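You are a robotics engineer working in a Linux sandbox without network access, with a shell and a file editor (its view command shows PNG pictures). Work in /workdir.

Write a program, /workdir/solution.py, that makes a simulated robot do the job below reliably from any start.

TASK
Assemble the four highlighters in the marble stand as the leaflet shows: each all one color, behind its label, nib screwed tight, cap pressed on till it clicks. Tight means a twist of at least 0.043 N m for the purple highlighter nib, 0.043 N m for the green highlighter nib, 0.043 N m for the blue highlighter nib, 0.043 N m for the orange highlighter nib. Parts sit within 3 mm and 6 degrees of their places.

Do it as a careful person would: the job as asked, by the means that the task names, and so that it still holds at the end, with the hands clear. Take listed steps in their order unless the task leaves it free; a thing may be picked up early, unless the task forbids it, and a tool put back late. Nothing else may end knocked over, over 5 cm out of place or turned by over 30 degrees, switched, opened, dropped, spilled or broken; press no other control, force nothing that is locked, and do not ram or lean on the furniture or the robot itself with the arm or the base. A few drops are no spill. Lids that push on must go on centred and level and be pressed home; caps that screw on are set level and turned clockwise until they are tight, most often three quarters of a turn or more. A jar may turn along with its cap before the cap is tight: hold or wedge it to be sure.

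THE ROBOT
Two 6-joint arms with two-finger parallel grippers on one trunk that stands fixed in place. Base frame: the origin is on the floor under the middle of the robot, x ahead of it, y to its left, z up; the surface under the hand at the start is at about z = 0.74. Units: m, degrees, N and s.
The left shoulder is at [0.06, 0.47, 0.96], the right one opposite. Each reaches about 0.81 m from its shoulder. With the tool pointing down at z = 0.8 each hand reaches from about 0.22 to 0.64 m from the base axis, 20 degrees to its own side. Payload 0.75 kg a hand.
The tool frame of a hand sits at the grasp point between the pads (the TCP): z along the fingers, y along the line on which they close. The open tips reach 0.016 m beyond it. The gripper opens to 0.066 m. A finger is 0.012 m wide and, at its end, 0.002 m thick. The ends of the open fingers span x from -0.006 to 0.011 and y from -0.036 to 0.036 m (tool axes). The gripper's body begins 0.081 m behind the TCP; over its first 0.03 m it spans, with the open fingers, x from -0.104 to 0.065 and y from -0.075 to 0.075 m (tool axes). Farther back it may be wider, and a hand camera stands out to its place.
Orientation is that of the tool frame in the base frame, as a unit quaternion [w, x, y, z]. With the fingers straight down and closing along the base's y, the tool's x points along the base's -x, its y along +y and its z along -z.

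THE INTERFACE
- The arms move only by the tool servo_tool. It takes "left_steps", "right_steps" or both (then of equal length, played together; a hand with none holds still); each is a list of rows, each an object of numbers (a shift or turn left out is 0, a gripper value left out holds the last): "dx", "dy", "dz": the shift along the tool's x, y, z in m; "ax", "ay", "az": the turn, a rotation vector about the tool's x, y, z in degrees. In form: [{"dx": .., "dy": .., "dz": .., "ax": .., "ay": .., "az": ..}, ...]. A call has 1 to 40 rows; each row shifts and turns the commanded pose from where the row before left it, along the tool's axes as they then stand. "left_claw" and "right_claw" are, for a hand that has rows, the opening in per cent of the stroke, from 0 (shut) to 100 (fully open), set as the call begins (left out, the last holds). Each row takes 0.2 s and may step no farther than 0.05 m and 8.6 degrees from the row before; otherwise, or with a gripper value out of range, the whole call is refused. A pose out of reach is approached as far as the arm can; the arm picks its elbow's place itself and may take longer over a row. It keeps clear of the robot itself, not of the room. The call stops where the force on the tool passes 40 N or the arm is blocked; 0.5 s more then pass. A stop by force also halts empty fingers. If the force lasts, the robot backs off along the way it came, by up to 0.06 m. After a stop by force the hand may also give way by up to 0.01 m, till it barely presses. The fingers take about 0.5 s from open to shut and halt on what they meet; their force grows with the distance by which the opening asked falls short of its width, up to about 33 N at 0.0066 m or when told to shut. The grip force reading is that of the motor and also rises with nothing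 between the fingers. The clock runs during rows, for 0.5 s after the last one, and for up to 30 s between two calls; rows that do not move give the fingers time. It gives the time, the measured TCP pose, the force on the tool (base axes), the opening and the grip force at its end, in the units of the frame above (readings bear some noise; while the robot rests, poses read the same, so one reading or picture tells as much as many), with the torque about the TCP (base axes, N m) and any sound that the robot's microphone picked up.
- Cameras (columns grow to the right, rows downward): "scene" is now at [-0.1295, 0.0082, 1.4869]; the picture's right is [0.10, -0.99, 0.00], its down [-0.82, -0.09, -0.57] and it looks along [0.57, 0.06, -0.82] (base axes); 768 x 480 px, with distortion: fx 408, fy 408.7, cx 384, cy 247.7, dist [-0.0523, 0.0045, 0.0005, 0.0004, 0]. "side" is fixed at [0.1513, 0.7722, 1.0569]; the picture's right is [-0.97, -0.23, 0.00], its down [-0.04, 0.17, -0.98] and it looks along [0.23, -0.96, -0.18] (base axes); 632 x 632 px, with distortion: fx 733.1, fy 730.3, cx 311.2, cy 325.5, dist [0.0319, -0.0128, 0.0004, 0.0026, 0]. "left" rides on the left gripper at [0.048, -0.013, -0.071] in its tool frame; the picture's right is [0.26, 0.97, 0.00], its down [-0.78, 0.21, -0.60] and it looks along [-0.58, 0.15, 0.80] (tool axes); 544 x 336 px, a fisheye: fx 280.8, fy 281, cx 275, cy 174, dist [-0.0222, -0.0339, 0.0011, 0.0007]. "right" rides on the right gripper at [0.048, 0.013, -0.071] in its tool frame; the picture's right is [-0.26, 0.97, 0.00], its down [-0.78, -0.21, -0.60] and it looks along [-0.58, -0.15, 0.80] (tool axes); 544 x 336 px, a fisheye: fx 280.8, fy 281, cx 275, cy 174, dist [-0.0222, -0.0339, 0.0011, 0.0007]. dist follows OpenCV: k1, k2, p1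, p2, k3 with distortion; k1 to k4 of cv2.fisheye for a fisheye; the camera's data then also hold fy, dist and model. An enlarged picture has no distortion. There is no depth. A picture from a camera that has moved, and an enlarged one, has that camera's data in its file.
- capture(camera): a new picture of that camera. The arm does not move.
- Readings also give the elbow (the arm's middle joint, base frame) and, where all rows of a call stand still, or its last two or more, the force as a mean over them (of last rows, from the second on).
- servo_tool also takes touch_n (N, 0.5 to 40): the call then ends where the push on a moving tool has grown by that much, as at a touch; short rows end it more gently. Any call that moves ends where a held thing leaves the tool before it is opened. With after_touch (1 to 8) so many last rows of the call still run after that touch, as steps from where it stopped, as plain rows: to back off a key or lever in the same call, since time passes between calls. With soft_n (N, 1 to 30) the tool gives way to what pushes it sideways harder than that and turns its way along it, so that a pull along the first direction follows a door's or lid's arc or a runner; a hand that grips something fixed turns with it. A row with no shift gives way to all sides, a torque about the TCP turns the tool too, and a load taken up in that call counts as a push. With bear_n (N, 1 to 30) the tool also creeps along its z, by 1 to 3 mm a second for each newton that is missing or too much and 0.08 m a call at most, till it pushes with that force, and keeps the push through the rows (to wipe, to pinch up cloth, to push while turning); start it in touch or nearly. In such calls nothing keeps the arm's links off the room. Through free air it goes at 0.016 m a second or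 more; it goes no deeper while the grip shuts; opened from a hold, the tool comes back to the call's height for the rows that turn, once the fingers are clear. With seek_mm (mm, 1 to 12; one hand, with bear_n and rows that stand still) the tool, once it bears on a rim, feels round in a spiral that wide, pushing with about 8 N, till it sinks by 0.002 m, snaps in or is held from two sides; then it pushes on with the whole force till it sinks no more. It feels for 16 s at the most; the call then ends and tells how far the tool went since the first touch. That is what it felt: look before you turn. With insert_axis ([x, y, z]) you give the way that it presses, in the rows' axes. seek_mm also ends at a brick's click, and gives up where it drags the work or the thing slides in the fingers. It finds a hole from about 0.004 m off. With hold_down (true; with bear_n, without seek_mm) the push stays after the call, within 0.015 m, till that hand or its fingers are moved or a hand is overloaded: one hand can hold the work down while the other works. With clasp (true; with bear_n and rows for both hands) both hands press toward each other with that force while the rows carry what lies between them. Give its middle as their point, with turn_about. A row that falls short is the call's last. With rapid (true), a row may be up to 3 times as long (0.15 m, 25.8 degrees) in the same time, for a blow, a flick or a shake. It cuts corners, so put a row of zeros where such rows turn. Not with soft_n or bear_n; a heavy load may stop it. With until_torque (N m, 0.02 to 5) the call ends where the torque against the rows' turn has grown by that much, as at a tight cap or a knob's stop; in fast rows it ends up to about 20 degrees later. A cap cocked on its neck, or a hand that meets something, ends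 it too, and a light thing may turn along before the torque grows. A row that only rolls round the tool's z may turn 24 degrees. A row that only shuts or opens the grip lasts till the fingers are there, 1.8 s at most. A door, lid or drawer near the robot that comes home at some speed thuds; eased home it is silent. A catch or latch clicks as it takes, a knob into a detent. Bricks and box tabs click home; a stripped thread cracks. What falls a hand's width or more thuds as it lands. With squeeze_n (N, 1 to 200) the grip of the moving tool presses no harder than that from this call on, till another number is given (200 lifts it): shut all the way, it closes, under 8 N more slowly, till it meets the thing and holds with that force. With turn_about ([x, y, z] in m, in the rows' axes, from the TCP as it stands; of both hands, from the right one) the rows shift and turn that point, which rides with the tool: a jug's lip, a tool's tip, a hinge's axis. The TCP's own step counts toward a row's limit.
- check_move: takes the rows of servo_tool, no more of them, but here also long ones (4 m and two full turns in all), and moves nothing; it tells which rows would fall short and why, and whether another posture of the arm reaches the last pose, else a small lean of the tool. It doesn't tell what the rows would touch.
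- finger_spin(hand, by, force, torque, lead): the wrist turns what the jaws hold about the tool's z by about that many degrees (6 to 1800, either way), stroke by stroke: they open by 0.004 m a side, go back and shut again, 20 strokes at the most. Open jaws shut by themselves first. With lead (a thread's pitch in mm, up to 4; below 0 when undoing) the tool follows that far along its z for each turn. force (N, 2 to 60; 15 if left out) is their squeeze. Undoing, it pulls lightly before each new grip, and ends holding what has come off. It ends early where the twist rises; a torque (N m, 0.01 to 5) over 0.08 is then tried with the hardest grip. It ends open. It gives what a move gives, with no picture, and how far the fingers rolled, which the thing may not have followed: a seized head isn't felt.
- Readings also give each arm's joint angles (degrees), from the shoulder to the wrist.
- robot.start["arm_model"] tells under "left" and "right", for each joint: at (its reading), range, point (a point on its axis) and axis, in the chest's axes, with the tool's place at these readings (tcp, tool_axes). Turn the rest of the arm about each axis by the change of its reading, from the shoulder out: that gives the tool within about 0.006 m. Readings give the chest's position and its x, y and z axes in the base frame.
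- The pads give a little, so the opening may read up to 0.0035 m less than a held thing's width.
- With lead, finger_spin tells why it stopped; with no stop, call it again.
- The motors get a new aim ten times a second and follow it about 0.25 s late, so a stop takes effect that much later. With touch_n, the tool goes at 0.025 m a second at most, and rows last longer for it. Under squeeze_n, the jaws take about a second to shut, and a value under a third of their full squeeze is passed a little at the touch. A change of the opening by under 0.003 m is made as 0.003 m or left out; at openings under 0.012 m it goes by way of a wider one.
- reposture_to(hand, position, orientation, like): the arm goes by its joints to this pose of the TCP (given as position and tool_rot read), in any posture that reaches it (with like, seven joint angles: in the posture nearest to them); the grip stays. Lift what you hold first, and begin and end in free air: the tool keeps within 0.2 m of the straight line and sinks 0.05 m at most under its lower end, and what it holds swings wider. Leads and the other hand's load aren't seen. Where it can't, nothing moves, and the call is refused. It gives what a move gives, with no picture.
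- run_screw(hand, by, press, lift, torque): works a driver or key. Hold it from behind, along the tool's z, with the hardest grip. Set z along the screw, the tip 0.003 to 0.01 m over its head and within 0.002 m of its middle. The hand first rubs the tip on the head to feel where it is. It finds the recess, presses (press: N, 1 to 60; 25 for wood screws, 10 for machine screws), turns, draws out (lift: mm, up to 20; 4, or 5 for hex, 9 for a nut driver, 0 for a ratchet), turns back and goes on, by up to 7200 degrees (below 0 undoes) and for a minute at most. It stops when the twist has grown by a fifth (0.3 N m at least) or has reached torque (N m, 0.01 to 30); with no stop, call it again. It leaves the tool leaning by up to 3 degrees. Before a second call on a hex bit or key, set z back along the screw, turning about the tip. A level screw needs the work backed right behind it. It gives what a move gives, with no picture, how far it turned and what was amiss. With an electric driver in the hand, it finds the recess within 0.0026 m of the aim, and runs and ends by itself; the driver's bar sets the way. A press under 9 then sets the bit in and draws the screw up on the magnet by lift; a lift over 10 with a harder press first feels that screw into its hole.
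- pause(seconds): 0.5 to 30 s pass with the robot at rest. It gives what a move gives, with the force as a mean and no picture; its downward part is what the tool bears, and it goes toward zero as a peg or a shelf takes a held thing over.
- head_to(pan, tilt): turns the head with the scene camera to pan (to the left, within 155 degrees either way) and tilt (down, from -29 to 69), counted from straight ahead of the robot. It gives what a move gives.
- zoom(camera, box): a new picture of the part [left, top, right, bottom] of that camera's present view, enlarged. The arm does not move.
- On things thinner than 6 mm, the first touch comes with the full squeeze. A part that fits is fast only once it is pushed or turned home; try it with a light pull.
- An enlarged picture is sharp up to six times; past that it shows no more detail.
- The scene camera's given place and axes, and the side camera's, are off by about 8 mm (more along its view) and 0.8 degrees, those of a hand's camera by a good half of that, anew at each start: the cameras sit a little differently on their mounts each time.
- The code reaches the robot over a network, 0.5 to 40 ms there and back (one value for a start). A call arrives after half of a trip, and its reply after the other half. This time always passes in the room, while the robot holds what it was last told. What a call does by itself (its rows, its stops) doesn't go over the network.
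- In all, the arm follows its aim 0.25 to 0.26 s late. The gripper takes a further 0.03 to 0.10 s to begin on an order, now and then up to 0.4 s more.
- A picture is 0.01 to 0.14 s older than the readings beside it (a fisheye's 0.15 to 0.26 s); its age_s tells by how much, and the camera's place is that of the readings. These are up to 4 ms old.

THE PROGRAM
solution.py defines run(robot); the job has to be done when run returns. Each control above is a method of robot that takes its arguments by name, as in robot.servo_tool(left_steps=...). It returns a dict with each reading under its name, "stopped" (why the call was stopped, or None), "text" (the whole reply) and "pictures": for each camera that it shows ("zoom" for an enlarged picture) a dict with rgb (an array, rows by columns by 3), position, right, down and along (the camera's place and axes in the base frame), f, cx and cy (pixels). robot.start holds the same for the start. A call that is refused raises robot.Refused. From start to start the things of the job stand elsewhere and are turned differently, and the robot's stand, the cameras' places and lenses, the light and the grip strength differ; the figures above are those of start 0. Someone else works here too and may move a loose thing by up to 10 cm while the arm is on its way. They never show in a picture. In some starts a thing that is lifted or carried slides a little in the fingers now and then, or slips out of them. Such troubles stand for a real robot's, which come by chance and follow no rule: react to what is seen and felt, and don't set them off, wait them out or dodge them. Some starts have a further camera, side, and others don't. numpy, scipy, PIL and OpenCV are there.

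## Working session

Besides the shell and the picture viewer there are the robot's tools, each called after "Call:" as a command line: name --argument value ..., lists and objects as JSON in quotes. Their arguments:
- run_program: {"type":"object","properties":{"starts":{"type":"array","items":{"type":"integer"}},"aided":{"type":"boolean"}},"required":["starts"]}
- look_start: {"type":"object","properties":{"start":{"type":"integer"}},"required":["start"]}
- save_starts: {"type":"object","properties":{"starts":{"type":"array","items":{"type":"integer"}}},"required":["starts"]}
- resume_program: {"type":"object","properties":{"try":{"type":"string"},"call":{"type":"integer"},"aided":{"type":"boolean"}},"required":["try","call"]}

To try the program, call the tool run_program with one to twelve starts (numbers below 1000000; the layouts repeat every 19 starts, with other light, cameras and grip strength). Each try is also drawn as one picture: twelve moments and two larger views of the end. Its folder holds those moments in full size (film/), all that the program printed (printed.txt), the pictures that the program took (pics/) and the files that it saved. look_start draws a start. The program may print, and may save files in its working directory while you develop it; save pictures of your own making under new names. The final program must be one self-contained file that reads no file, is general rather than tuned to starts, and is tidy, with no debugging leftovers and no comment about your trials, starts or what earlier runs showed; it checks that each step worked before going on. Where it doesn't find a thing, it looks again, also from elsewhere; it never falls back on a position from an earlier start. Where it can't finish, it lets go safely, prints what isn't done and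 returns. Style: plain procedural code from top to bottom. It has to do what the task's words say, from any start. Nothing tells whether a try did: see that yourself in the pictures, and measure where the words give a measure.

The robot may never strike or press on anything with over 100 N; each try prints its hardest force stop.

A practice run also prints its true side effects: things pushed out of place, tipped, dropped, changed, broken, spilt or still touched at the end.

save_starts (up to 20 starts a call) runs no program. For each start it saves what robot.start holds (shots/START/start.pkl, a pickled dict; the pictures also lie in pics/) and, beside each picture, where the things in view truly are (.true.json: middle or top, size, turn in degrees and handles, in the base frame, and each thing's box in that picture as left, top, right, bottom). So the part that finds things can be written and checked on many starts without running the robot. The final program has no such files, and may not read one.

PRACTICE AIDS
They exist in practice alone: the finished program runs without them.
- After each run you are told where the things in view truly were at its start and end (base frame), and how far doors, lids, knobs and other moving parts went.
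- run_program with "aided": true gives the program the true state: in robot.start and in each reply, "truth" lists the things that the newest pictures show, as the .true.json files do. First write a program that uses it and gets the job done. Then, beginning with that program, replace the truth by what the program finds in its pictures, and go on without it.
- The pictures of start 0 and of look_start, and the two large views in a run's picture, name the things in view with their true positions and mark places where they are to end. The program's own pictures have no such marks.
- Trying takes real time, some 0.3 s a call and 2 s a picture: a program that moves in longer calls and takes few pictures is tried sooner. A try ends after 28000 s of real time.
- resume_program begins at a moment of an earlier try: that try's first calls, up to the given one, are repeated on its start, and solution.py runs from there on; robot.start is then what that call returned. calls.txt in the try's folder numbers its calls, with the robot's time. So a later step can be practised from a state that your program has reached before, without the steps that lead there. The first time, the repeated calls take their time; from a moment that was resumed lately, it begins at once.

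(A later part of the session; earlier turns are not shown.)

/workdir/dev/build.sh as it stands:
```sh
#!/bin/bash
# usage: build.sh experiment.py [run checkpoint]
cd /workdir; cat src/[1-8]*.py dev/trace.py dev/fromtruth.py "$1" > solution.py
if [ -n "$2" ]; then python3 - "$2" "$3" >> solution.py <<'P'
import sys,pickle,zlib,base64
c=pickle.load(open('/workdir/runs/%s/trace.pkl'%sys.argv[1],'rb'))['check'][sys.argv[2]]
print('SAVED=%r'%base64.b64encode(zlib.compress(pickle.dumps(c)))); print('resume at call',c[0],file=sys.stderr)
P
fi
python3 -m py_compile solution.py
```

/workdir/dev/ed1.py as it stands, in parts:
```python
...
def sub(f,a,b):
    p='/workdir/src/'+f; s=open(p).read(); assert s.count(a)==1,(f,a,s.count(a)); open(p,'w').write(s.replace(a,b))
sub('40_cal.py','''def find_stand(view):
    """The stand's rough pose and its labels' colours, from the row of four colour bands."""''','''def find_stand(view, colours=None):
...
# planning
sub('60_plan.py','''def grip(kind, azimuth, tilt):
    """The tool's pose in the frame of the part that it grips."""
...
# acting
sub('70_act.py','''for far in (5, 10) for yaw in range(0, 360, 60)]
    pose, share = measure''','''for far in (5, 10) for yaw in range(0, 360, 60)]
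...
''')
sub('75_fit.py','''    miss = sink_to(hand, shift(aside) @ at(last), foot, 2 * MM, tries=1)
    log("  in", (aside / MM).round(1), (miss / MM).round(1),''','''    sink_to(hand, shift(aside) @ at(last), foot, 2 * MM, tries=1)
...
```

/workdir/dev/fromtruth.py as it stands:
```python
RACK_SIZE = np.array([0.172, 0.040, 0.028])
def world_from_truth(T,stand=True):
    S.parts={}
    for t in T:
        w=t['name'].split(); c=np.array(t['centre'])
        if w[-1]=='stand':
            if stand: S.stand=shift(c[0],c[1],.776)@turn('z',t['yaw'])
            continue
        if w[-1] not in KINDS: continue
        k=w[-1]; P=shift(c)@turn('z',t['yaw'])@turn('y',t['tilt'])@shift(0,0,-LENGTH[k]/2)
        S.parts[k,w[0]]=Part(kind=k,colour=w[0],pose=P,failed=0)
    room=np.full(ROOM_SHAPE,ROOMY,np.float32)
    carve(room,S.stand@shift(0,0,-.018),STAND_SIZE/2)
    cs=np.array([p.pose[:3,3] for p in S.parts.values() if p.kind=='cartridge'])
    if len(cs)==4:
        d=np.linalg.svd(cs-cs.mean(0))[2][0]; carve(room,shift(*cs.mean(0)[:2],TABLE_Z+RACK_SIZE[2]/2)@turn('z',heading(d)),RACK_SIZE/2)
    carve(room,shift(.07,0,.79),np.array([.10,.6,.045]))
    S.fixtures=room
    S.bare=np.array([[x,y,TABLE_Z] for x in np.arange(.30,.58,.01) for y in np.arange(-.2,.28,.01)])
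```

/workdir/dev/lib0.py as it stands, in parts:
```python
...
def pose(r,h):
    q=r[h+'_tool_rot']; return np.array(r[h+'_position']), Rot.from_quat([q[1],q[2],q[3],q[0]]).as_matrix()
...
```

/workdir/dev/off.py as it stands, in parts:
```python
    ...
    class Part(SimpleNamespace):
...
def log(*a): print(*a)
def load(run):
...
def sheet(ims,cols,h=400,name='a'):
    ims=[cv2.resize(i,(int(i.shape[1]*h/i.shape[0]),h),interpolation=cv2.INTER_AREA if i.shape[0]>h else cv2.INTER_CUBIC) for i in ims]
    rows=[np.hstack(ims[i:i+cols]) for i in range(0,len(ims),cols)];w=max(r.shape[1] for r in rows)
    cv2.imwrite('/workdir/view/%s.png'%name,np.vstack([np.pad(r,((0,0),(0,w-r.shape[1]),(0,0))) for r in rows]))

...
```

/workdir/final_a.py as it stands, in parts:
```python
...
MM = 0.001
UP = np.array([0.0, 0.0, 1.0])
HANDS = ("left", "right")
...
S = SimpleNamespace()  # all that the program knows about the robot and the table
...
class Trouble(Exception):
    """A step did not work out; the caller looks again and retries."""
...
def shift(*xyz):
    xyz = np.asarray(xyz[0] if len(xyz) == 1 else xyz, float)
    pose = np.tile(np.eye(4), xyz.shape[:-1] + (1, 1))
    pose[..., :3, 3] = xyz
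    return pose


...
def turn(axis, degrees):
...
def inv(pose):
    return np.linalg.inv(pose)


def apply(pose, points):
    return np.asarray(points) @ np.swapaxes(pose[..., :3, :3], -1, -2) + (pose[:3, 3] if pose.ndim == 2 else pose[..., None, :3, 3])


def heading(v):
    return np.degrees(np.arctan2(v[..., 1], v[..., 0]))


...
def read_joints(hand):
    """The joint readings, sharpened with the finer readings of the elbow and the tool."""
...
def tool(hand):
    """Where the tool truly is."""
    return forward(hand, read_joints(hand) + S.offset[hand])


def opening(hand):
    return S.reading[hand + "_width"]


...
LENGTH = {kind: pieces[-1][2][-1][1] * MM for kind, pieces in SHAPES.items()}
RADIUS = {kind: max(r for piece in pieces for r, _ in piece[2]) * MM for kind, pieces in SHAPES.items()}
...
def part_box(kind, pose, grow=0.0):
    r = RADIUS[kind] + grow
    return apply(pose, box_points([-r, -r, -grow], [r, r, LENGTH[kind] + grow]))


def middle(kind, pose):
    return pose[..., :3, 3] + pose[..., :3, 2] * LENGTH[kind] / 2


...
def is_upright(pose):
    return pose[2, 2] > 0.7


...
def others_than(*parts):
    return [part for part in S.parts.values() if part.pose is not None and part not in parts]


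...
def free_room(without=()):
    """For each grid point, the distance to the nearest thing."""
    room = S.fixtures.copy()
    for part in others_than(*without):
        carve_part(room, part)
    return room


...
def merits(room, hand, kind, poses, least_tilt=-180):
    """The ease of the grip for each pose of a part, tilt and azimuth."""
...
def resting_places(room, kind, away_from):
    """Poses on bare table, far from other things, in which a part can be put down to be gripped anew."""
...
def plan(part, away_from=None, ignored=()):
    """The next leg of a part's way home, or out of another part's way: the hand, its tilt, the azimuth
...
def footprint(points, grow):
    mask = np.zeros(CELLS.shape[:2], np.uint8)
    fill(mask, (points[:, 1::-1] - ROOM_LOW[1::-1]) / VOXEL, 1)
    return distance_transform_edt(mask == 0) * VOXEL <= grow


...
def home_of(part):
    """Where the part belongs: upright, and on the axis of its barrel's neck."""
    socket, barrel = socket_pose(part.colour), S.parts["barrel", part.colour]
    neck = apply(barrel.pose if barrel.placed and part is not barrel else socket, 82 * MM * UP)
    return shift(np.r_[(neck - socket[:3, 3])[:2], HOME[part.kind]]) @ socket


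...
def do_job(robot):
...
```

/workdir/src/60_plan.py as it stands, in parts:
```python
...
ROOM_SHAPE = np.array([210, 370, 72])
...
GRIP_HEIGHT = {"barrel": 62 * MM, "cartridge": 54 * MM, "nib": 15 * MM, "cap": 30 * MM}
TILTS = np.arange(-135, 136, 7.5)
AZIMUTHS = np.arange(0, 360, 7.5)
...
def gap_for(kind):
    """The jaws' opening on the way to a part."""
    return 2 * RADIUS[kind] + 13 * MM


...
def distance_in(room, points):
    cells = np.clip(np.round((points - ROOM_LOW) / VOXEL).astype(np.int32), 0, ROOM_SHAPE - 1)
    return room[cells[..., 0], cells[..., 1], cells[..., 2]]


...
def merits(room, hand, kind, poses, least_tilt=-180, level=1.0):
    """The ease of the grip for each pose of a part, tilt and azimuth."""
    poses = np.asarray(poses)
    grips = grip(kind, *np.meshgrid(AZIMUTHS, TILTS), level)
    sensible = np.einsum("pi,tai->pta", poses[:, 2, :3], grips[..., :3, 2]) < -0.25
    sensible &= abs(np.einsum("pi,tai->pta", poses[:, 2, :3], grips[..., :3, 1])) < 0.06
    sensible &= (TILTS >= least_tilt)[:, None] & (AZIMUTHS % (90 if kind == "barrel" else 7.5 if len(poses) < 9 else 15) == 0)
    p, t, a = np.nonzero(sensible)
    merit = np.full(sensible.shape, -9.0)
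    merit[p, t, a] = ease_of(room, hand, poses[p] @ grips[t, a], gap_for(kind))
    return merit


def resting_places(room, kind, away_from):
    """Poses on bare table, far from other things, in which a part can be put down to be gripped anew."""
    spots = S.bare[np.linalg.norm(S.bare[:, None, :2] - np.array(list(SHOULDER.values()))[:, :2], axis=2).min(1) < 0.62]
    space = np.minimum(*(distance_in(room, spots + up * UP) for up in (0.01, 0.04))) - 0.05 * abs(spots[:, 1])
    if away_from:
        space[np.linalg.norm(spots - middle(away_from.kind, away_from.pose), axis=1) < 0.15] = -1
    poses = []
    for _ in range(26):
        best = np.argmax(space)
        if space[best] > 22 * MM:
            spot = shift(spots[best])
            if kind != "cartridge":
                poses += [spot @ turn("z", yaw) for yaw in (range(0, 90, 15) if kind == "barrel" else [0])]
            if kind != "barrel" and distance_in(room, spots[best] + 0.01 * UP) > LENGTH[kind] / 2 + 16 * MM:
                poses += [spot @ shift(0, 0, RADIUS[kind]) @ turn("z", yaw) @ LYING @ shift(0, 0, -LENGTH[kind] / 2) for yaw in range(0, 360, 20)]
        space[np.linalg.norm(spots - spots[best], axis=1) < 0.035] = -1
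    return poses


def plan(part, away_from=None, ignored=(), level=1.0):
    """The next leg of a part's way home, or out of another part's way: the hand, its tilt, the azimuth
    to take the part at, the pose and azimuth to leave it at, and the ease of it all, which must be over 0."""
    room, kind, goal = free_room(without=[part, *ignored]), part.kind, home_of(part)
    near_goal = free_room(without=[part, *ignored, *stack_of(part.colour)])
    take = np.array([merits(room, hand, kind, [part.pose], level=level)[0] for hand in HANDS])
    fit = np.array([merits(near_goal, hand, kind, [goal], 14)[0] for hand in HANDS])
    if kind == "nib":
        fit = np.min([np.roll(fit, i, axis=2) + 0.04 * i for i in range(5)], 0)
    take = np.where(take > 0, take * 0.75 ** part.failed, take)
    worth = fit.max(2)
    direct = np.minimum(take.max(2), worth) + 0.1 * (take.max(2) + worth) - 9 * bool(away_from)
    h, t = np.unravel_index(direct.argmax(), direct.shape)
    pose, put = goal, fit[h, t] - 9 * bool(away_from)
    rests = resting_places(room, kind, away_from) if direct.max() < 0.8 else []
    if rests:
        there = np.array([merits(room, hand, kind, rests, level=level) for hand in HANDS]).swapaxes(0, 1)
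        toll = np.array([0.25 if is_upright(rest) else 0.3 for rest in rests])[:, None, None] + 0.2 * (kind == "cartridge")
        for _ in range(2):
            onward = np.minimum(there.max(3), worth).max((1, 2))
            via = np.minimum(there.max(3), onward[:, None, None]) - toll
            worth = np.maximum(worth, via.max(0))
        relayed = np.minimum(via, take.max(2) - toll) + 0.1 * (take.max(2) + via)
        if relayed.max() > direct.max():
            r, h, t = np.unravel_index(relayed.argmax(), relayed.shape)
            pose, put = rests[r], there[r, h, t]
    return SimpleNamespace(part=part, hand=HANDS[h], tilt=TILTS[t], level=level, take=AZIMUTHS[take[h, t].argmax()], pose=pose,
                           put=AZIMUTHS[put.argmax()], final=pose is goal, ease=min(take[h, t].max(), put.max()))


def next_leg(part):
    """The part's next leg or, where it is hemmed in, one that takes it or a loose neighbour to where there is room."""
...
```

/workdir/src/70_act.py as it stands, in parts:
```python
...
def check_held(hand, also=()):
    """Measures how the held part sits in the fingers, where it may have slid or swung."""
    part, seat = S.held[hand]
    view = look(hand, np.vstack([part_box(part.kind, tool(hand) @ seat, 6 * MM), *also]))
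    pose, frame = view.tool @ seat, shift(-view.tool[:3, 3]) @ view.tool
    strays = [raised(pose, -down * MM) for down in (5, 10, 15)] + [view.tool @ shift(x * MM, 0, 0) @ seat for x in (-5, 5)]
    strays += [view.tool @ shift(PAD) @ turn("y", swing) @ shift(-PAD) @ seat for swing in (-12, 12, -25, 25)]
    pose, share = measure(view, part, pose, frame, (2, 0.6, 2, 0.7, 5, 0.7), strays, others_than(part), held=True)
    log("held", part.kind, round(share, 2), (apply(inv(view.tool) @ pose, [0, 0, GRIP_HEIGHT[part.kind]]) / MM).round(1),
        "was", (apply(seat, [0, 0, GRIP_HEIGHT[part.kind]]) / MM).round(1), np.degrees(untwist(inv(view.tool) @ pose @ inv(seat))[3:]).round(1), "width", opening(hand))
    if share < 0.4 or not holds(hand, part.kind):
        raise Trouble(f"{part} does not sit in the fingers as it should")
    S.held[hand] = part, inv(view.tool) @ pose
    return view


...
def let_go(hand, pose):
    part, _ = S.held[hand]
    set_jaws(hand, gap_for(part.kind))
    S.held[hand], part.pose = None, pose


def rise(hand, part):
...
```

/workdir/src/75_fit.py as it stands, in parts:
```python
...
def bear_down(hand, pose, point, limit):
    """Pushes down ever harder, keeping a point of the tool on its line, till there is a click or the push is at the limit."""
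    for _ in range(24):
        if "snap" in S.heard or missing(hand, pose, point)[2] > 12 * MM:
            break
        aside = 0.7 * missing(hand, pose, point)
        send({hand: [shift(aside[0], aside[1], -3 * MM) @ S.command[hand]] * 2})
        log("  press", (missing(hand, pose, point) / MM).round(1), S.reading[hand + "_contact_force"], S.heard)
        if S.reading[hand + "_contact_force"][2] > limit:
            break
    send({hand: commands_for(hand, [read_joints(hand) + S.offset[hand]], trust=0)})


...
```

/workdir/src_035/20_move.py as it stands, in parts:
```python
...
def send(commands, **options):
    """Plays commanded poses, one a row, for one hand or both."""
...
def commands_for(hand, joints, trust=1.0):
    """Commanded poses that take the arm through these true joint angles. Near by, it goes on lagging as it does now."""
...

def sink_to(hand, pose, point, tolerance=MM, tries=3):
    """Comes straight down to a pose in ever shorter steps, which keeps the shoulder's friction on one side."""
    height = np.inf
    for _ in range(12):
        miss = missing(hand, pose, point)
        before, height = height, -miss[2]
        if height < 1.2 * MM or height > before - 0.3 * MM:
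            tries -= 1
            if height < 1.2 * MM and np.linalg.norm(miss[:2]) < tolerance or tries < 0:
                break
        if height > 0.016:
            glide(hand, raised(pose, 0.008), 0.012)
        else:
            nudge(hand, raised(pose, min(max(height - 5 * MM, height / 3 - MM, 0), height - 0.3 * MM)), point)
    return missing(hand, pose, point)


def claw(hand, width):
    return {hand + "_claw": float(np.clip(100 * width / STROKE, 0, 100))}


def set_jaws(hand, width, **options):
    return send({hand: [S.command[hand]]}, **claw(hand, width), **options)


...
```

```bash
cd /workdir; cat > dev/ed2.py <<'E'
exec(open('/workdir/dev/ed1.py').read().split("sub('40_cal")[0])
sub('20_move.py','''def sink_to(''','''def relax(hand):
    """Stops pressing on whatever the hand touches."""
    send({hand: commands_for(hand, [read_joints(hand) + S.offset[hand]], trust=0)})


def sink_to(''')
sub('20_move.py','''height - 0.3 * MM)), point)
    return''','''height - 0.3 * MM)), point)
    if S.reading[hand + "_contact_force"][2] > 9:
        relax(hand)
    return''')
sub('75_fit.py','''    send({hand: commands_for(hand, [read_joints(hand) + S.offset[hand]], trust=0)})
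''','''    relax(hand)
''')
sub('70_act.py','''    part, _ = S.held[hand]
    set_jaws(hand, gap_for(part.kind))
''','''    part, _ = S.held[hand]
    if not is_upright(pose):  # it comes to rest between the fingers first, so that it does not roll off
        send({hand: [S.command[hand]] * 4}, **claw(hand, 2 * RADIUS[part.kind] + 3 * MM))
    set_jaws(hand, gap_for(part.kind))
''')
sub('70_act.py','''    log("held", part.kind, round(share, 2), (apply(inv(view.tool) @ pose, [0, 0, GRIP_HEIGHT[part.kind]]) / MM).round(1),
        "was",''','''    log("held", part.kind, round(share, 2), (apply(inv(view.tool) @ pose, [0, 0, GRIP_HEIGHT[part.kind]]) / MM).round(1), "was",''')
sub('60_plan.py','''    sensible &= abs(np.einsum("pi,tai->pta", poses[:, 2, :3], grips[..., :3, 1])) < 0.06
    sensible &= (TILTS >= least_tilt)[:, None] & (AZIMUTHS % (90 if kind == "barrel" else 7.5 if len(poses) < 9 else 15) == 0)
''','''    askew = abs(np.einsum("pi,tai->pta", poses[:, 2, :3], grips[..., :3, 1]))  # how much lower one finger is than the other
    sensible &= askew < (0.27 if len(poses) == 1 else 0.06)
    sensible &= (TILTS >= least_tilt)[:, None] & (AZIMUTHS % (90 if kind == "barrel" else 7.5 if len(poses) == 1 else 15) == 0)
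''')
sub('60_plan.py','''poses[p] @ grips[t, a], gap_for(kind))
''','''poses[p] @ grips[t, a], gap_for(kind)) * (1 - 1.5 * askew[p, t, a])
''')
E
python3 dev/ed2.py; cat dev/p1.py; cat > dev/p2.py <<'E'
exec(open('/workdir/dev/off.py').read())
import zlib,time
def state(run,name):
    load(run); d=pickle.loads(TR['check'][name][1])
    for k,v in d['st'].items(): setattr(S,k,v)
    S.parts={k:Part(**x) for k,x in S.parts.items()}
    S.fixtures=np.frombuffer(zlib.decompress(d['fx']),np.uint8).reshape(ROOM_SHAPE).astype(np.float32)*0.0005
def show(p):
    t=time.time()
    try: l=next_leg(p); print(p,'|',l.part,l.hand,l.tilt,l.take,l.put,l.level,l.final,round(l.ease,2),l.pose[:3,3].round(3),is_upright(l.pose),round(time.time()-t,1))
    except Trouble as e: print(e)
if __name__=='__main__' and len(sys.argv)>1:
    for a in sys.argv[1:]:
        run,name,kind,colour=a.split(':'); state(run,name); show(S.parts[kind,colour])
E
python3 dev/p2.py 036_start72:blue_nib:nib:green 036_start72:green_nib_2:nib:green 035_start61:orange_barrel_2:barrel:orange 035_start58:purple_cartridge_2:cartridge:purple 031_start53:survey:nib:green
```

```text
# dry planning of the whole job on true layouts
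exec(open('/workdir/dev/off.py').read()); exec(open('/workdir/dev/fromtruth.py').read())
import time
S.offset={h:np.zeros(6) for h in HANDS}; S.labels=list(HUES)
for s in map(int,sys.argv[1:]):
    T={}
    for f in glob.glob('/workdir/shots/%d/pics/*.true.json'%s):
        for t in json.load(open(f))['things']: T[t['name']]=t
    world_from_truth(T.values()); out=[]; t0=time.time()
    x=S.stand[:3,3]; carve(S.fixtures,shift(.72,x[1],.78),np.array([.06,.25,.04]))
    for c in HUES:
        for k in KINDS: S.parts.setdefault((k,c),Part(k,c,attempts=9))
    for kind in KINDS:
        while part:=next_part(kind):
            for i in range(8):
                try: leg=next_leg(part)
                except Trouble as e: out.append('!!'+str(e)); break
                if leg.ease<.5 or leg.part is not part or i>1: out.append('%s%s%s %.2f%s'%('ASIDE ' if leg.part is not part else '',leg.part.colour[0],leg.part.kind[:3],leg.ease,'F' if leg.final else ''))
                leg.part.pose=leg.pose
                if leg.final: break
            part.pose=home_of(part); part.placed=part.done=True
            if kind=='nib':
                try: g=screwing_grip(part); out+=['screw%s'%str(g[1:])] if g[2]-g[3]<70 or g[1]>25 else []
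                except Trouble as e: out.append('!!'+str(e))
    print(s,'%.0fs'%(time.time()-t0),'; '.join(out).replace('np.float64',''),flush=True)
the green nib | the green nib right -90.0 187.5 180.0 1.0 False 0.62 [ 0.319 -0.204  0.749] False 0.7
the green nib | the green nib right -90.0 187.5 180.0 1.0 False 0.62 [ 0.323 -0.143  0.749] False 0.6
no grip on the orange barrel has room
the purple cartridge | the blue nib right 0.0 60.0 330.0 1.0 False 1.04 [ 0.255 -0.087  0.74 ] True 2.8
the green nib | the green nib right -90.0 187.5 180.0 1.0 False 0.67 [ 0.316 -0.109  0.749] False 0.5
```

```bash
cd /workdir; cat > dev/p3.py <<'E'
import sys; sys.argv=sys.argv[:1]
exec(open('/workdir/dev/p2.py').read())
state('035_start61','orange_barrel_2'); p=S.parts['barrel','orange']; print(p.pose)
room=free_room(without=[p])
for lv in (1,.65,.35):
    print(lv,[merits(room,h,'barrel',[p.pose],level=lv).max().round(2) for h in HANDS],plan(p,away_from=p,level=lv).ease,len(resting_places(room,'barrel',p)))
im=cv2.applyColorMap((np.minimum(S.heights/0.14,1)*255).astype(np.uint8),cv2.COLORMAP_JET)
for o in others_than(): im[footprint(part_box(o.kind,o.pose),0)]=255
sheet([im[::-1,::-1].copy()],1,500)
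E
python3 dev/p3.py
```

```text
[[-0.0184  0.0104  0.9998  0.3533]
 [ 0.0001  0.9999 -0.0104  0.0016]
 [-0.9998 -0.0001 -0.0184  0.75  ]
 [ 0.      0.      0.      1.    ]]
1 [np.float64(0.88), np.float64(0.87)] -9.0 156
0.65 [np.float64(0.92), np.float64(0.91)] -9.0 156
0.35 [np.float64(0.95), np.float64(0.94)] -9.0 156
```

View /workdir/view/a.png

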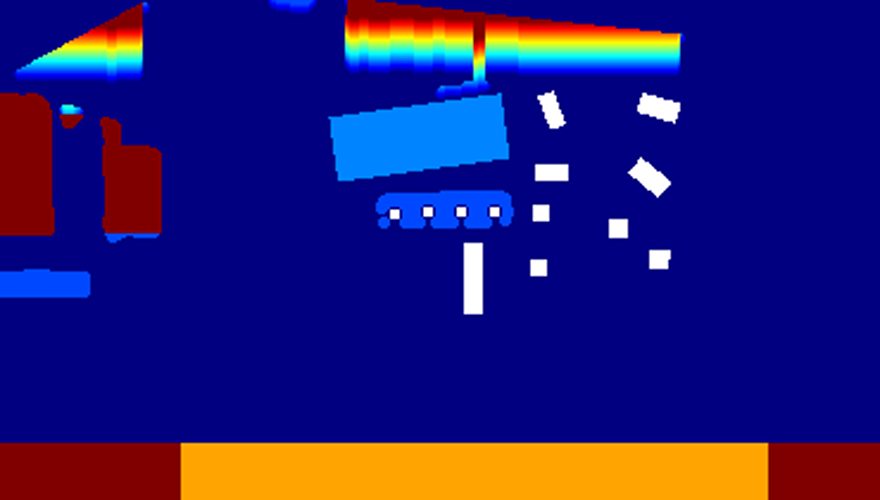

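```bash
cd /workdir; cat > dev/p3.py <<'E'
import sys; sys.argv=sys.argv[:1]
exec(open('/workdir/dev/p2.py').read())
for ck in ('survey','orange_barrel_2'):
    state('035_start61',ck); p=S.parts['barrel','orange']
    room=free_room(without=[p]); goal=home_of(p); print(goal[:3,3])
    for h in HANDS:
        m=merits(room,h,'barrel',[goal],14)[0]; t,a=np.unravel_index(m.argmax(),m.shape); print(ck,h,m.max().round(2),TILTS[t],AZIMUTHS[a], 'tilts>0:',TILTS[m.max(1)>0])
    for h in HANDS: 
        m=merits(room,h,'barrel',[p.pose])[0]; print(' take',h,TILTS[m.max(1)>0])
    rests=resting_places(room,'barrel',None); print(len(rests),sum(not is_upright(r) for r in rests))
    print(plan(p).ease)
E
python3 dev/p3.py
```

```text
[ 0.6014 -0.0057  0.7446]
survey left -9.0 -135.0 0.0 tilts>0: []
survey right 0.68 52.5 90.0 tilts>0: [52.5 60.  67.5]
 take left [-67.5 -60.  -52.5 -45.  -37.5 -30.  -22.5 -15.   -7.5   0.    7.5  15.   22.5  30.   37.5  45.   52.5  60.   67.5  75. ]
 take right []
156 0
1.1064737345723326
[ 0.6014 -0.0057  0.7446]
orange_barrel_2 left -9.0 -135.0 0.0 tilts>0: []
orange_barrel_2 right 0.67 52.5 90.0 tilts>0: [52.5 60.  67.5]
 take left [-135.  -127.5 -120.  -112.5 -105.   -97.5  -90.    90.    97.5  105.   112.5  120.   127.5  135. ]
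 take right [-135.  -127.5 -120.  -112.5 -105.   -97.5  -90.    90.    97.5  105.   112.5  120.   127.5  135. ]
156 0
-9.0
```

```bash
cd /workdir; cat > dev/ed3.py <<'E'
exec(open('/workdir/dev/ed1.py').read().split("sub('40_cal")[0])
sub('60_plan.py','def resting_places(room, kind, away_from):','def resting_places(room, part, away_from):')
sub('60_plan.py','''    poses = []
    for _ in range(26):''','''    kind, poses = part.kind, []
    may_lie = kind != "barrel" or not is_upright(part.pose)
    for _ in range(26):''')
sub('60_plan.py','''if kind != "barrel" and distance_in(room, spots[best] + 0.01 * UP) > LENGTH[kind] / 2 + 16 * MM:''','''if may_lie and distance_in(room, spots[best] + 0.01 * UP) > LENGTH[kind] / 2 + 15 * MM:''')
sub('60_plan.py','resting_places(room, kind, away_from) if','resting_places(room, part, away_from) if')
E
python3 dev/ed3.py; python3 dev/p2.py 035_start61:orange_barrel_2:barrel:orange 035_start58:purple_cartridge_2:cartridge:purple; python3 dev/final.py
cat > dev/p4.py <<'E'
import sys; sys.argv=sys.argv[:1]
exec(open('/workdir/dev/p2.py').read())
state('035_start58','purple_cartridge_2'); p=S.parts['cartridge','purple']; print(middle(p.kind,p.pose),heading(p.pose[:3,2]),plan(p).ease)
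for i in range(6):
    l=next_leg(p); show(p); l.part.pose=l.pose
    if l.final: break
E
python3 dev/p4.py
```

```text
the orange barrel | the orange barrel left 97.5 0.0 0.0 1.0 False 0.88 [0.338 0.045 0.751] False 0.9
the purple cartridge | the blue nib right 0.0 60.0 330.0 1.0 False 1.04 [ 0.255 -0.087  0.74 ] True 3.5
unused _
unused _
undefined []
1717 lines; longest 159
[0.5239 0.0655 0.7443] -110.34651384811717 -0.039907590116267426
the purple cartridge | the blue nib right 0.0 60.0 330.0 1.0 False 1.04 [ 0.255 -0.087  0.74 ] True 3.1
the purple cartridge | the green nib right -97.5 180.0 180.0 1.0 False 0.84 [ 0.539 -0.157  0.749] False 2.4
the purple cartridge | the purple cartridge right -45.0 172.5 180.0 1.0 False 0.0 [0.346 0.242 0.744] False 1.5
the purple cartridge | the purple cartridge left 60.0 0.0 0.0 1.0 True 0.62 [0.477 0.176 0.774] True 0.4
```

```bash
cd /workdir; cat > dev/e3.py <<'E'
MAXT = 24
_rng=np.random.default_rng()
_send0,_take0,_hover0=send,take,hover
_arm={}; _dropped=set(); _hov=[0,int(_rng.integers(2,16))]
def take(leg):
    _take0(leg)
    if str(leg.part) not in _dropped and _rng.random()<P_DROP:
        _dropped.add(str(leg.part)); _arm[leg.hand]=float(_rng.choice([0.0,_rng.uniform(0.1,0.9),_rng.uniform(0.1,0.9),1.0]))
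def send(commands,**o):
    for hand in commands:
        if hand in _arm and S.held[hand]:
            f=_arm.pop(hand); poses=commands[hand]; n=int(round(f*len(poses)))
            if n: _send0({hand:poses[:n]+poses[n-1:n]*2})
            log("DROP",S.held[hand][0],round(f,2),(tool(hand)@S.held[hand][1])[:3,3].round(3))
            _send0({hand:[S.command[hand]]*6},**claw(hand,opening(hand)+0.012)); raise Trouble("dropped")
    return _send0(commands,**o)
def hover(hand,part,azimuth):
    _hov[0]+=1
    if _hov[0]==_hov[1]:
        a=_rng.uniform(100,260); d=_rng.uniform(0.02,0.07)
        st=shift(d*np.cos(np.radians(a)),d*np.sin(np.radians(a)),0)@S.stand@turn("z",_rng.uniform(-5,5)); log("FAKEMOVE",part,round(a),round(d,3))
        for p in others_than():
            if p.placed: p.pose=st@inv(S.stand)@p.pose
        S.stand=st
    return _hover0(hand,part,azimuth)
P_DROP=0.2
def main(robot): do_job(robot)
E
dev/build.sh dev/e3.py
```

```text
(no output)
```

Call:
run_program --starts '[95,96,97,98,99,101,102]'

```text
start 95: the program ran to its end; ended at 1814 s after 1136 calls; force stops 0; side effects: none; picture: runs/037_start95/film.png
truly, at the start (base frame, m): marble desk stand middle [0.507, -0.034, 0.758], turned -101.0 degrees; purple highlighter barrel middle [0.335, -0.151, 0.783], turned 5.0 degrees; purple ink cartridge middle [0.384, 0.018, 0.782], turned -90.0 degrees; green highlighter barrel middle [0.506, 0.211, 0.783], turned -115.0 degrees; green ink cartridge middle [0.384, -0.066, 0.782], turned -90.0 degrees; blue highlighter barrel middle [0.524, 0.107, 0.783], turned 180.0 degrees; blue ink cartridge middle [0.385, 0.06, 0.782], turned -90.0 degrees; orange highlighter barrel middle [0.346, 0.162, 0.783], turned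 -140.0 degrees; orange ink cartridge middle [0.384, -0.024, 0.782], turned -90.0 degrees; purple highlighter nib middle [0.457, -0.187, 0.761], turned -85.0 degrees; purple barrel cap middle [0.581, -0.304, 0.764], turned -99.0 degrees; green highlighter nib middle [0.407, -0.22, 0.749], turned -67.0 degrees; green barrel cap middle [0.302, -0.271, 0.764], turned -105.0 degrees; blue highlighter nib middle [0.397, -0.135, 0.761], turned -108.0 degrees; blue barrel cap middle [0.404, -0.304, 0.764], turned -53.0 degrees; orange highlighter nib middle [0.461, -0.257, 0.761], turned -91.0 degrees
truly, at the end (base frame, m): marble desk stand middle [0.507, -0.034, 0.758], turned -101.0 degrees; purple highlighter barrel middle [0.536, 0.039, 0.791], turned -11.0 degrees; purple ink cartridge middle [0.536, 0.039, 0.811], turned -45.0 degrees; green highlighter barrel middle [0.526, -0.011, 0.791], turned 169.0 degrees; green ink cartridge middle [0.526, -0.011, 0.811], turned -36.0 degrees; blue highlighter barrel middle [0.516, -0.062, 0.791], turned 169.0 degrees; blue ink cartridge middle [0.516, -0.062, 0.811], turned -63.0 degrees; orange highlighter barrel middle [0.506, -0.113, 0.791], turned -101.0 degrees; orange ink cartridge middle [0.505, -0.114, 0.811], turned -134.0 degrees; purple highlighter nib middle [0.536, 0.039, 0.847], turned -127.0 degrees; purple barrel cap middle [0.536, 0.039, 0.85], turned -143.0 degrees; green highlighter nib middle [0.526, -0.011, 0.847], turned 58.0 degrees; green barrel cap middle [0.526, -0.011, 0.85], turned -177.0 degrees; blue highlighter nib middle [0.516, -0.062, 0.847], turned -144.0 degrees; blue barrel cap middle [0.409, -0.457, 0.751], turned -119.0 degrees; orange highlighter nib middle [0.506, -0.113, 0.847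], turned -133.0 degrees
Trouble: the orange barrel did not go in
Trouble: dropped
Trouble: the green cartridge did not go in
Trouble: dropped
Trouble: the blue cap does not show in its place
Trouble: the orange cap does not show in its place
Trouble: the orange cap does not show in its place
Trouble: no grip on the orange cap has room
Trouble: the blue cap does not show in its place
Trouble: the blue cap does not show in its place
Trouble: the orange cap does not show in its place
Trouble: the orange cap does not show in its place
Trouble: the orange cap does not show in its place
Trouble: the blue cap does not show in its place
Trouble: the blue cap does not show in its place
Not done: the blue cap, the orange cap

start 96: the program ran to its end; ended at 1311 s after 849 calls; force stops 0; side effects: none; picture: runs/037_start96/film.png
truly, at the start (base frame, m): marble desk stand middle [0.437, 0.107, 0.758], turned -111.0 degrees; purple highlighter barrel middle [0.331, 0.223, 0.783], turned -101.0 degrees; purple ink cartridge middle [0.311, 0.061, 0.782], turned -99.0 degrees; green highlighter barrel middle [0.407, 0.321, 0.783], turned 90.0 degrees; green ink cartridge middle [0.298, -0.022, 0.782], turned -99.0 degrees; blue highlighter barrel middle [0.583, 0.34, 0.783], turned -178.0 degrees; blue ink cartridge middle [0.318, 0.102, 0.782], turned -99.0 degrees; orange highlighter barrel middle [0.302, 0.305, 0.783], turned 62.0 degrees; orange ink cartridge middle [0.305, 0.019, 0.782], turned -99.0 degrees; purple highlighter nib middle [0.374, -0.071, 0.761], turned -100.0 degrees; purple barrel cap middle [0.473, -0.145, 0.764], turned -97.0 degrees; green highlighter nib middle [0.468, -0.046, 0.749], turned 126.0 degrees; green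 barrel cap middle [0.328, -0.19, 0.764], turned -75.0 degrees; blue highlighter nib middle [0.464, -0.095, 0.761], turned -103.0 degrees; blue barrel cap middle [0.3, -0.139, 0.764], turned -114.0 degrees; orange highlighter nib middle [0.328, -0.075, 0.761], turned -73.0 degrees
truly, at the end (base frame, m): marble desk stand middle [0.437, 0.107, 0.758], turned -111.0 degrees; purple highlighter barrel middle [0.477, 0.175, 0.791], turned -20.0 degrees; purple ink cartridge middle [0.477, 0.176, 0.811], turned -15.0 degrees; green highlighter barrel middle [0.459, 0.127, 0.791], turned 70.0 degrees; green ink cartridge middle [0.459, 0.127, 0.811], turned -54.0 degrees; blue highlighter barrel middle [0.44, 0.078, 0.791], turned 160.0 degrees; blue ink cartridge middle [0.44, 0.078, 0.811], turned -167.0 degrees; orange highlighter barrel middle [0.422, 0.029, 0.791], turned 159.0 degrees; orange ink cartridge middle [0.422, 0.03, 0.811], turned -37.0 degrees; purple highlighter nib middle [0.477, 0.175, 0.847], turned -89.0 degrees; purple barrel cap middle [0.477, 0.175, 0.85], turned -100.0 degrees; green highlighter nib middle [0.459, 0.127, 0.847], turned 63.0 degrees; green barrel cap middle [0.459, 0.127, 0.85], turned -166.0 degrees; blue highlighter nib middle [0.441, 0.078, 0.847], turned -23.0 degrees; blue barrel cap middle [0.441, 0.078, 0.85], turned -174.0 degrees; orange highlighter nib middle [0.422, 0.029, 0.847], turned -102.0 degrees
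Trouble: dropped
Trouble: dropped
Trouble: dropped
Trouble: dropped
All four highlighters are assembled.

start 97: the program ran to its end; ended at 1416 s after 902 calls; force stops 1, the hardest at 44 N; side effects: none; picture: runs/037_start97/film.png
truly, at the start (base frame, m): marble desk stand middle [0.478, 0.058, 0.758], turned -80.0 degrees; purple highlighter barrel middle [0.478, 0.233, 0.783], turned -40.0 degrees; purple ink cartridge middle [0.347, 0.009, 0.782], turned -88.0 degrees; green highlighter barrel middle [0.343, 0.167, 0.783], turned -42.0 degrees; green ink cartridge middle [0.35, -0.075, 0.782], turned -88.0 degrees; blue highlighter barrel middle [0.343, 0.251, 0.783], turned -177.0 degrees; blue ink cartridge middle [0.346, 0.051, 0.782], turned -88.0 degrees; orange highlighter barrel middle [0.302, 0.116, 0.783], turned -32.0 degrees; orange ink cartridge middle [0.348, -0.033, 0.782], turned -88.0 degrees; purple highlighter nib middle [0.411, -0.139, 0.749], turned 46.0 degrees; purple barrel cap middle [0.561, -0.225, 0.764], turned -126.0 degrees; green highlighter nib middle [0.533, -0.137, 0.761], turned -97.0 degrees; green barrel cap middle [0.345, -0.22, 0.764], turned -95.0 degrees; blue highlighter nib middle [0.486, -0.098, 0.749], turned 133.0 degrees; blue barrel cap middle [0.458, -0.244, 0.764], turned -110.0 degrees; orange highlighter nib middle [0.405, -0.201, 0.761], turned -69.0 degrees
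truly, at the end (base frame, m): marble desk stand middle [0.478, 0.058, 0.758], turned -80.0 degrees; purple highlighter barrel middle [0.478, 0.137, 0.791], turned -80.0 degrees; purple ink cartridge middle [0.478, 0.137, 0.811], turned -52.0 degrees; green highlighter barrel middle [0.487, 0.086, 0.791], turned 10.0 degrees; green ink cartridge middle [0.486, 0.086, 0.811], turned -51.0 degrees; blue highlighter barrel middle [0.496, 0.035, 0.791], turned -170.0 degrees; blue ink cartridge middle [0.496, 0.035, 0.811], turned -53.0 degrees; orange highlighter barrel middle [0.506, -0.017, 0.791], turned 10.0 degrees; orange ink cartridge middle [0.506, -0.017, 0.811], turned -42.0 degrees; purple highlighter nib middle [0.478, 0.137, 0.847], turned 107.0 degrees; purple barrel cap middle [0.478, 0.137, 0.85], turned -79.0 degrees; green highlighter nib middle [0.487, 0.086, 0.847], turned -6.0 degrees; green barrel cap middle [0.487, 0.086, 0.85], turned 138.0 degrees; blue highlighter nib middle [0.496, 0.035, 0.847], turned 180.0 degrees; blue barrel cap middle [0.496, 0.035, 0.85], turned 28.0 degrees; orange highlighter nib middle [0.506, -0.017, 0.847], turned -149.0 degrees
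Trouble: dropped
Trouble: dropped
Trouble: the orange barrel does not sit in the fingers as it should
Trouble: stopped in row 2 (right hand): the force on the tool passed its limit at 44 N (the readings are from after the stop); the commanded pose is now the measured one
Trouble: dropped
Trouble: dropped
All four highlighters are assembled.

start 98: the program ran to its end; ended at 1482 s after 955 calls; force stops 0; side effects: none; picture: runs/037_start98/film.png
truly, at the start (base frame, m): marble desk stand middle [0.497, 0.039, 0.758], turned -69.0 degrees; purple highlighter barrel middle [0.3, -0.009, 0.783], turned -20.0 degrees; purple ink cartridge middle [0.378, 0.085, 0.782], turned -95.0 degrees; green highlighter barrel middle [0.295, 0.047, 0.783], turned -68.0 degrees; green ink cartridge middle [0.371, 0.002, 0.782], turned -95.0 degrees; blue highlighter barrel middle [0.401, 0.221, 0.783], turned 168.0 degrees; blue ink cartridge middle [0.381, 0.127, 0.782], turned -95.0 degrees; orange highlighter barrel middle [0.525, 0.286, 0.783], turned -100.0 degrees; orange ink cartridge middle [0.374, 0.044, 0.782], turned -95.0 degrees; purple highlighter nib middle [0.34, -0.06, 0.749], turned 76.0 degrees; purple barrel cap middle [0.624, -0.186, 0.764], turned -88.0 degrees; green highlighter nib middle [0.552, -0.115, 0.761], turned -72.0 degrees; green barrel cap middle [0.371, -0.203, 0.764], turned -65.0 degrees; blue highlighter nib middle [0.425, -0.108, 0.761], turned -124.0 degrees; blue barrel cap middle [0.535, -0.223, 0.764], turned -113.0 degrees; orange highlighter nib middle [0.322, -0.114, 0.761], turned -91.0 degrees
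truly, at the end (base frame, m): marble desk stand middle [0.497, 0.039, 0.758], turned -70.0 degrees; purple highlighter barrel middle [0.483, 0.117, 0.791], turned -69.0 degrees; purple ink cartridge middle [0.483, 0.117, 0.811], turned -95.0 degrees; green highlighter barrel middle [0.501, 0.068, 0.791], turned 20.0 degrees; green ink cartridge middle [0.501, 0.068, 0.811], turned -18.0 degrees; blue highlighter barrel middle [0.519, 0.02, 0.791], turned -160.0 degrees; blue ink cartridge middle [0.519, 0.02, 0.811], turned -23.0 degrees; orange highlighter barrel middle [0.537, -0.03, 0.791], turned 110.0 degrees; orange ink cartridge middle [0.538, -0.03, 0.811], turned -162.0 degrees; purple highlighter nib middle [0.483, 0.117, 0.847], turned -136.0 degrees; purple barrel cap middle [0.483, 0.117, 0.85], turned 111.0 degrees; green highlighter nib middle [0.501, 0.068, 0.847], turned -73.0 degrees; green barrel cap middle [0.501, 0.068, 0.85], turned -174.0 degrees; blue highlighter nib middle [0.519, 0.02, 0.847], turned -42.0 degrees; blue barrel cap middle [0.519, 0.02, 0.85], turned -41.0 degrees; orange highlighter nib middle [0.537, -0.03, 0.847], turned -37.0 degrees
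Trouble: dropped
Trouble: the socket is not where it was
Trouble: dropped
Trouble: dropped
Trouble: dropped
All four highlighters are assembled.

start 99: the program ran to its end; ended at 1757 s after 1071 calls; force stops 0; side effects: hl barrel purple on the floor; picture: runs/037_start99/film.png
truly, at the start (base frame, m): marble desk stand middle [0.573, 0.071, 0.758], turned -82.0 degrees; purple highlighter barrel middle [0.325, 0.104, 0.783], turned 75.0 degrees; purple ink cartridge middle [0.478, 0.061, 0.782], turned -89.0 degrees; green highlighter barrel middle [0.399, 0.166, 0.783], turned 131.0 degrees; green ink cartridge middle [0.48, -0.023, 0.782], turned -89.0 degrees; blue highlighter barrel middle [0.547, 0.271, 0.783], turned 85.0 degrees; blue ink cartridge middle [0.477, 0.103, 0.782], turned -89.0 degrees; orange highlighter barrel middle [0.448, 0.342, 0.783], turned -2.0 degrees; orange ink cartridge middle [0.479, 0.019, 0.782], turned -89.0 degrees; purple highlighter nib middle [0.478, -0.084, 0.761], turned -125.0 degrees; purple barrel cap middle [0.611, -0.231, 0.751], turned -30.0 degrees; green highlighter nib middle [0.608, -0.096, 0.749], turned -161.0 degrees; green barrel cap middle [0.42, -0.231, 0.764], turned -72.0 degrees; blue highlighter nib middle [0.409, -0.08, 0.761], turned -113.0 degrees; blue barrel cap middle [0.46, -0.181, 0.764], turned -90.0 degrees; orange highlighter nib middle [0.529, -0.096, 0.749], turned 90.0 degrees
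truly, at the end (base frame, m): marble desk stand middle [0.573, 0.071, 0.758], turned -82.0 degrees; purple highlighter barrel middle [0.212, 0.267, 0.011], turned -160.0 degrees; purple ink cartridge middle [0.474, 0.062, 0.782], turned -87.0 degrees; green highlighter barrel middle [0.584, 0.099, 0.791], turned -172.0 degrees; green ink cartridge middle [0.584, 0.099, 0.811], turned -140.0 degrees; blue highlighter barrel middle [0.591, 0.047, 0.791], turned 8.0 degrees; blue ink cartridge middle [0.591, 0.047, 0.811], turned 19.0 degrees; orange highlighter barrel middle [0.598, -0.004, 0.791], turned -83.0 degrees; orange ink cartridge middle [0.561, 0.037, 0.781], turned -126.0 degrees; purple highlighter nib middle [0.478, -0.084, 0.761], turned -125.0 degrees; purple barrel cap middle [0.611, -0.231, 0.751], turned -30.0 degrees; green highlighter nib middle [0.584, 0.099, 0.847], turned 174.0 degrees; green barrel cap middle [0.584, 0.099, 0.85], turned -38.0 degrees; blue highlighter nib middle [0.591, 0.047, 0.847], turned -37.0 degrees; blue barrel cap middle [0.591, 0.047, 0.85], turned 171.0 degrees; orange highlighter nib middle [0.598, -0.004, 0.847], turned -141.0 degrees
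Trouble: dropped
Trouble: the purple barrel does not show in its place
Trouble: the purple barrel does not show in its place
Trouble: the purple barrel does not show in its place
Trouble: the purple barrel does not show in its place
Trouble: the purple barrel does not show in its place
Trouble: dropped
Trouble: the fingers missed the blue nib
Trouble: the green barrel is not where it was
Trouble: dropped
Not done: the purple barrel, the purple cartridge, the purple nib, the purple cap

start 101: the program ran to its end; ended at 1586 s after 984 calls; force stops 0; side effects: none; picture: runs/037_start101/film.png
truly, at the start (base frame, m): marble desk stand middle [0.549, 0.154, 0.758], turned 105.0 degrees; purple highlighter barrel middle [0.375, 0.272, 0.783], turned 101.0 degrees; purple ink cartridge middle [0.401, 0.163, 0.782], turned -91.0 degrees; green highlighter barrel middle [0.373, 0.337, 0.783], turned 97.0 degrees; green ink cartridge middle [0.399, 0.079, 0.782], turned -91.0 degrees; blue highlighter barrel middle [0.597, 0.346, 0.783], turned 166.0 degrees; blue ink cartridge middle [0.402, 0.205, 0.782], turned -91.0 degrees; orange highlighter barrel middle [0.338, 0.203, 0.783], turned -109.0 degrees; orange ink cartridge middle [0.4, 0.121, 0.782], turned -91.0 degrees; purple highlighter nib middle [0.416, -0.038, 0.761], turned -124.0 degrees; purple barrel cap middle [0.617, -0.132, 0.764], turned -118.0 degrees; green highlighter nib middle [0.595, -0.039, 0.761], turned -113.0 degrees; green barrel cap middle [0.52, -0.014, 0.764], turned -115.0 degrees; blue highlighter nib middle [0.595, 0.008, 0.761], turned -72.0 degrees; blue barrel cap middle [0.435, -0.173, 0.764], turned -104.0 degrees; orange highlighter nib middle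 [0.364, -0.001, 0.749], turned -63.0 degrees
truly, at the end (base frame, m): marble desk stand middle [0.549, 0.154, 0.758], turned 105.0 degrees; purple highlighter barrel middle [0.556, 0.075, 0.791], turned 105.0 degrees; purple ink cartridge middle [0.556, 0.076, 0.811], turned -46.0 degrees; green highlighter barrel middle [0.543, 0.125, 0.791], turned 105.0 degrees; green ink cartridge middle [0.543, 0.125, 0.811], turned -57.0 degrees; blue highlighter barrel middle [0.529, 0.175, 0.791], turned 105.0 degrees; blue ink cartridge middle [0.529, 0.175, 0.811], turned -137.0 degrees; orange highlighter barrel middle [0.516, 0.225, 0.791], turned 105.0 degrees; orange ink cartridge middle [0.515, 0.226, 0.811], turned -73.0 degrees; purple highlighter nib middle [0.556, 0.075, 0.847], turned -115.0 degrees; purple barrel cap middle [0.556, 0.075, 0.85], turned -71.0 degrees; green highlighter nib middle [0.543, 0.125, 0.847], turned -153.0 degrees; green barrel cap middle [0.543, 0.125, 0.85], turned -154.0 degrees; blue highlighter nib middle [0.529, 0.175, 0.847], turned 177.0 degrees; blue barrel cap middle [0.529, 0.175, 0.85], turned -113.0 degrees; orange highlighter nib middle [0.516, 0.225, 0.847], turned -23.0 degrees
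Trouble: dropped
Trouble: dropped
Trouble: the blue barrel is not where it was
Trouble: the stand's labels are not clear
Trouble: something keeps the fingers from the blue nib
Trouble: something keeps the fingers from the blue nib
Trouble: dropped
Trouble: dropped
All four highlighters are assembled.

start 102: the program ran to its end; ended at 1368 s after 812 calls; force stops 1, the hardest at 41 N; side effects: none; picture: runs/037_start102/film.png
truly, at the start (base frame, m): marble desk stand middle [0.493, 0.135, 0.758], turned 78.0 degrees; purple highlighter barrel middle [0.459, 0.365, 0.783], turned -84.0 degrees; purple ink cartridge middle [0.37, 0.119, 0.782], turned -83.0 degrees; green highlighter barrel middle [0.39, 0.287, 0.783], turned -65.0 degrees; green ink cartridge middle [0.381, 0.035, 0.782], turned -83.0 degrees; blue highlighter barrel middle [0.392, 0.221, 0.783], turned -166.0 degrees; blue ink cartridge middle [0.365, 0.16, 0.782], turned -83.0 degrees; orange highlighter barrel middle [0.295, 0.224, 0.783], turned 69.0 degrees; orange ink cartridge middle [0.375, 0.077, 0.782], turned -83.0 degrees; purple highlighter nib middle [0.448, -0.024, 0.761], turned -61.0 degrees; purple barrel cap middle [0.581, -0.173, 0.764], turned -88.0 degrees; green highlighter nib middle [0.408, -0.07, 0.749], turned -80.0 degrees; green barrel cap middle [0.339, -0.135, 0.751], turned -4.0 degrees; blue highlighter nib middle [0.517, -0.021, 0.749], turned -177.0 degrees; blue barrel cap middle [0.509, -0.179, 0.751], turned 10.0 degrees; orange highlighter nib middle [0.416, -0.119, 0.761], turned -81.0 degrees
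truly, at the end (base frame, m): marble desk stand middle [0.493, 0.135, 0.758], turned 78.0 degrees; purple highlighter barrel middle [0.463, 0.062, 0.791], turned 168.0 degrees; purple ink cartridge middle [0.464, 0.062, 0.811], turned -99.0 degrees; green highlighter barrel middle [0.474, 0.113, 0.791], turned -12.0 degrees; green ink cartridge middle [0.474, 0.113, 0.811], turned -88.0 degrees; blue highlighter barrel middle [0.485, 0.163, 0.791], turned 78.0 degrees; blue ink cartridge middle [0.485, 0.163, 0.811], turned -18.0 degrees; orange highlighter barrel middle [0.093, 0.161, 0.057], turned 11.0 degrees; orange ink cartridge middle [0.374, 0.081, 0.782], turned -82.0 degrees; purple highlighter nib middle [0.463, 0.062, 0.847], turned -67.0 degrees; purple barrel cap middle [0.463, 0.062, 0.85], turned -37.0 degrees; green highlighter nib middle [0.474, 0.113, 0.847], turned 50.0 degrees; green barrel cap middle [0.474, 0.113, 0.85], turned -56.0 degrees; blue highlighter nib middle [0.485, 0.163, 0.847], turned -19.0 degrees; blue barrel cap middle [0.485, 0.163, 0.85], turned 81.0 degrees; orange highlighter nib middle [0.416, -0.119, 0.761], turned -81.0 degrees
Trouble: dropped
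Trouble: stopped in row 5 (left hand): the force on the tool passed its limit at 41 N (the readings are from after the stop); the commanded pose is now the measured one
Trouble: the orange barrel does not show in its place
Trouble: the orange barrel does not show in its place
Trouble: the orange barrel does not show in its place
Trouble: the orange barrel does not show in its place
Trouble: dropped
Trouble: dropped
Trouble: dropped
Trouble: the purple barrel is not where it was
Not done: the orange barrel, the orange cartridge, the orange nib, the orange cap
```

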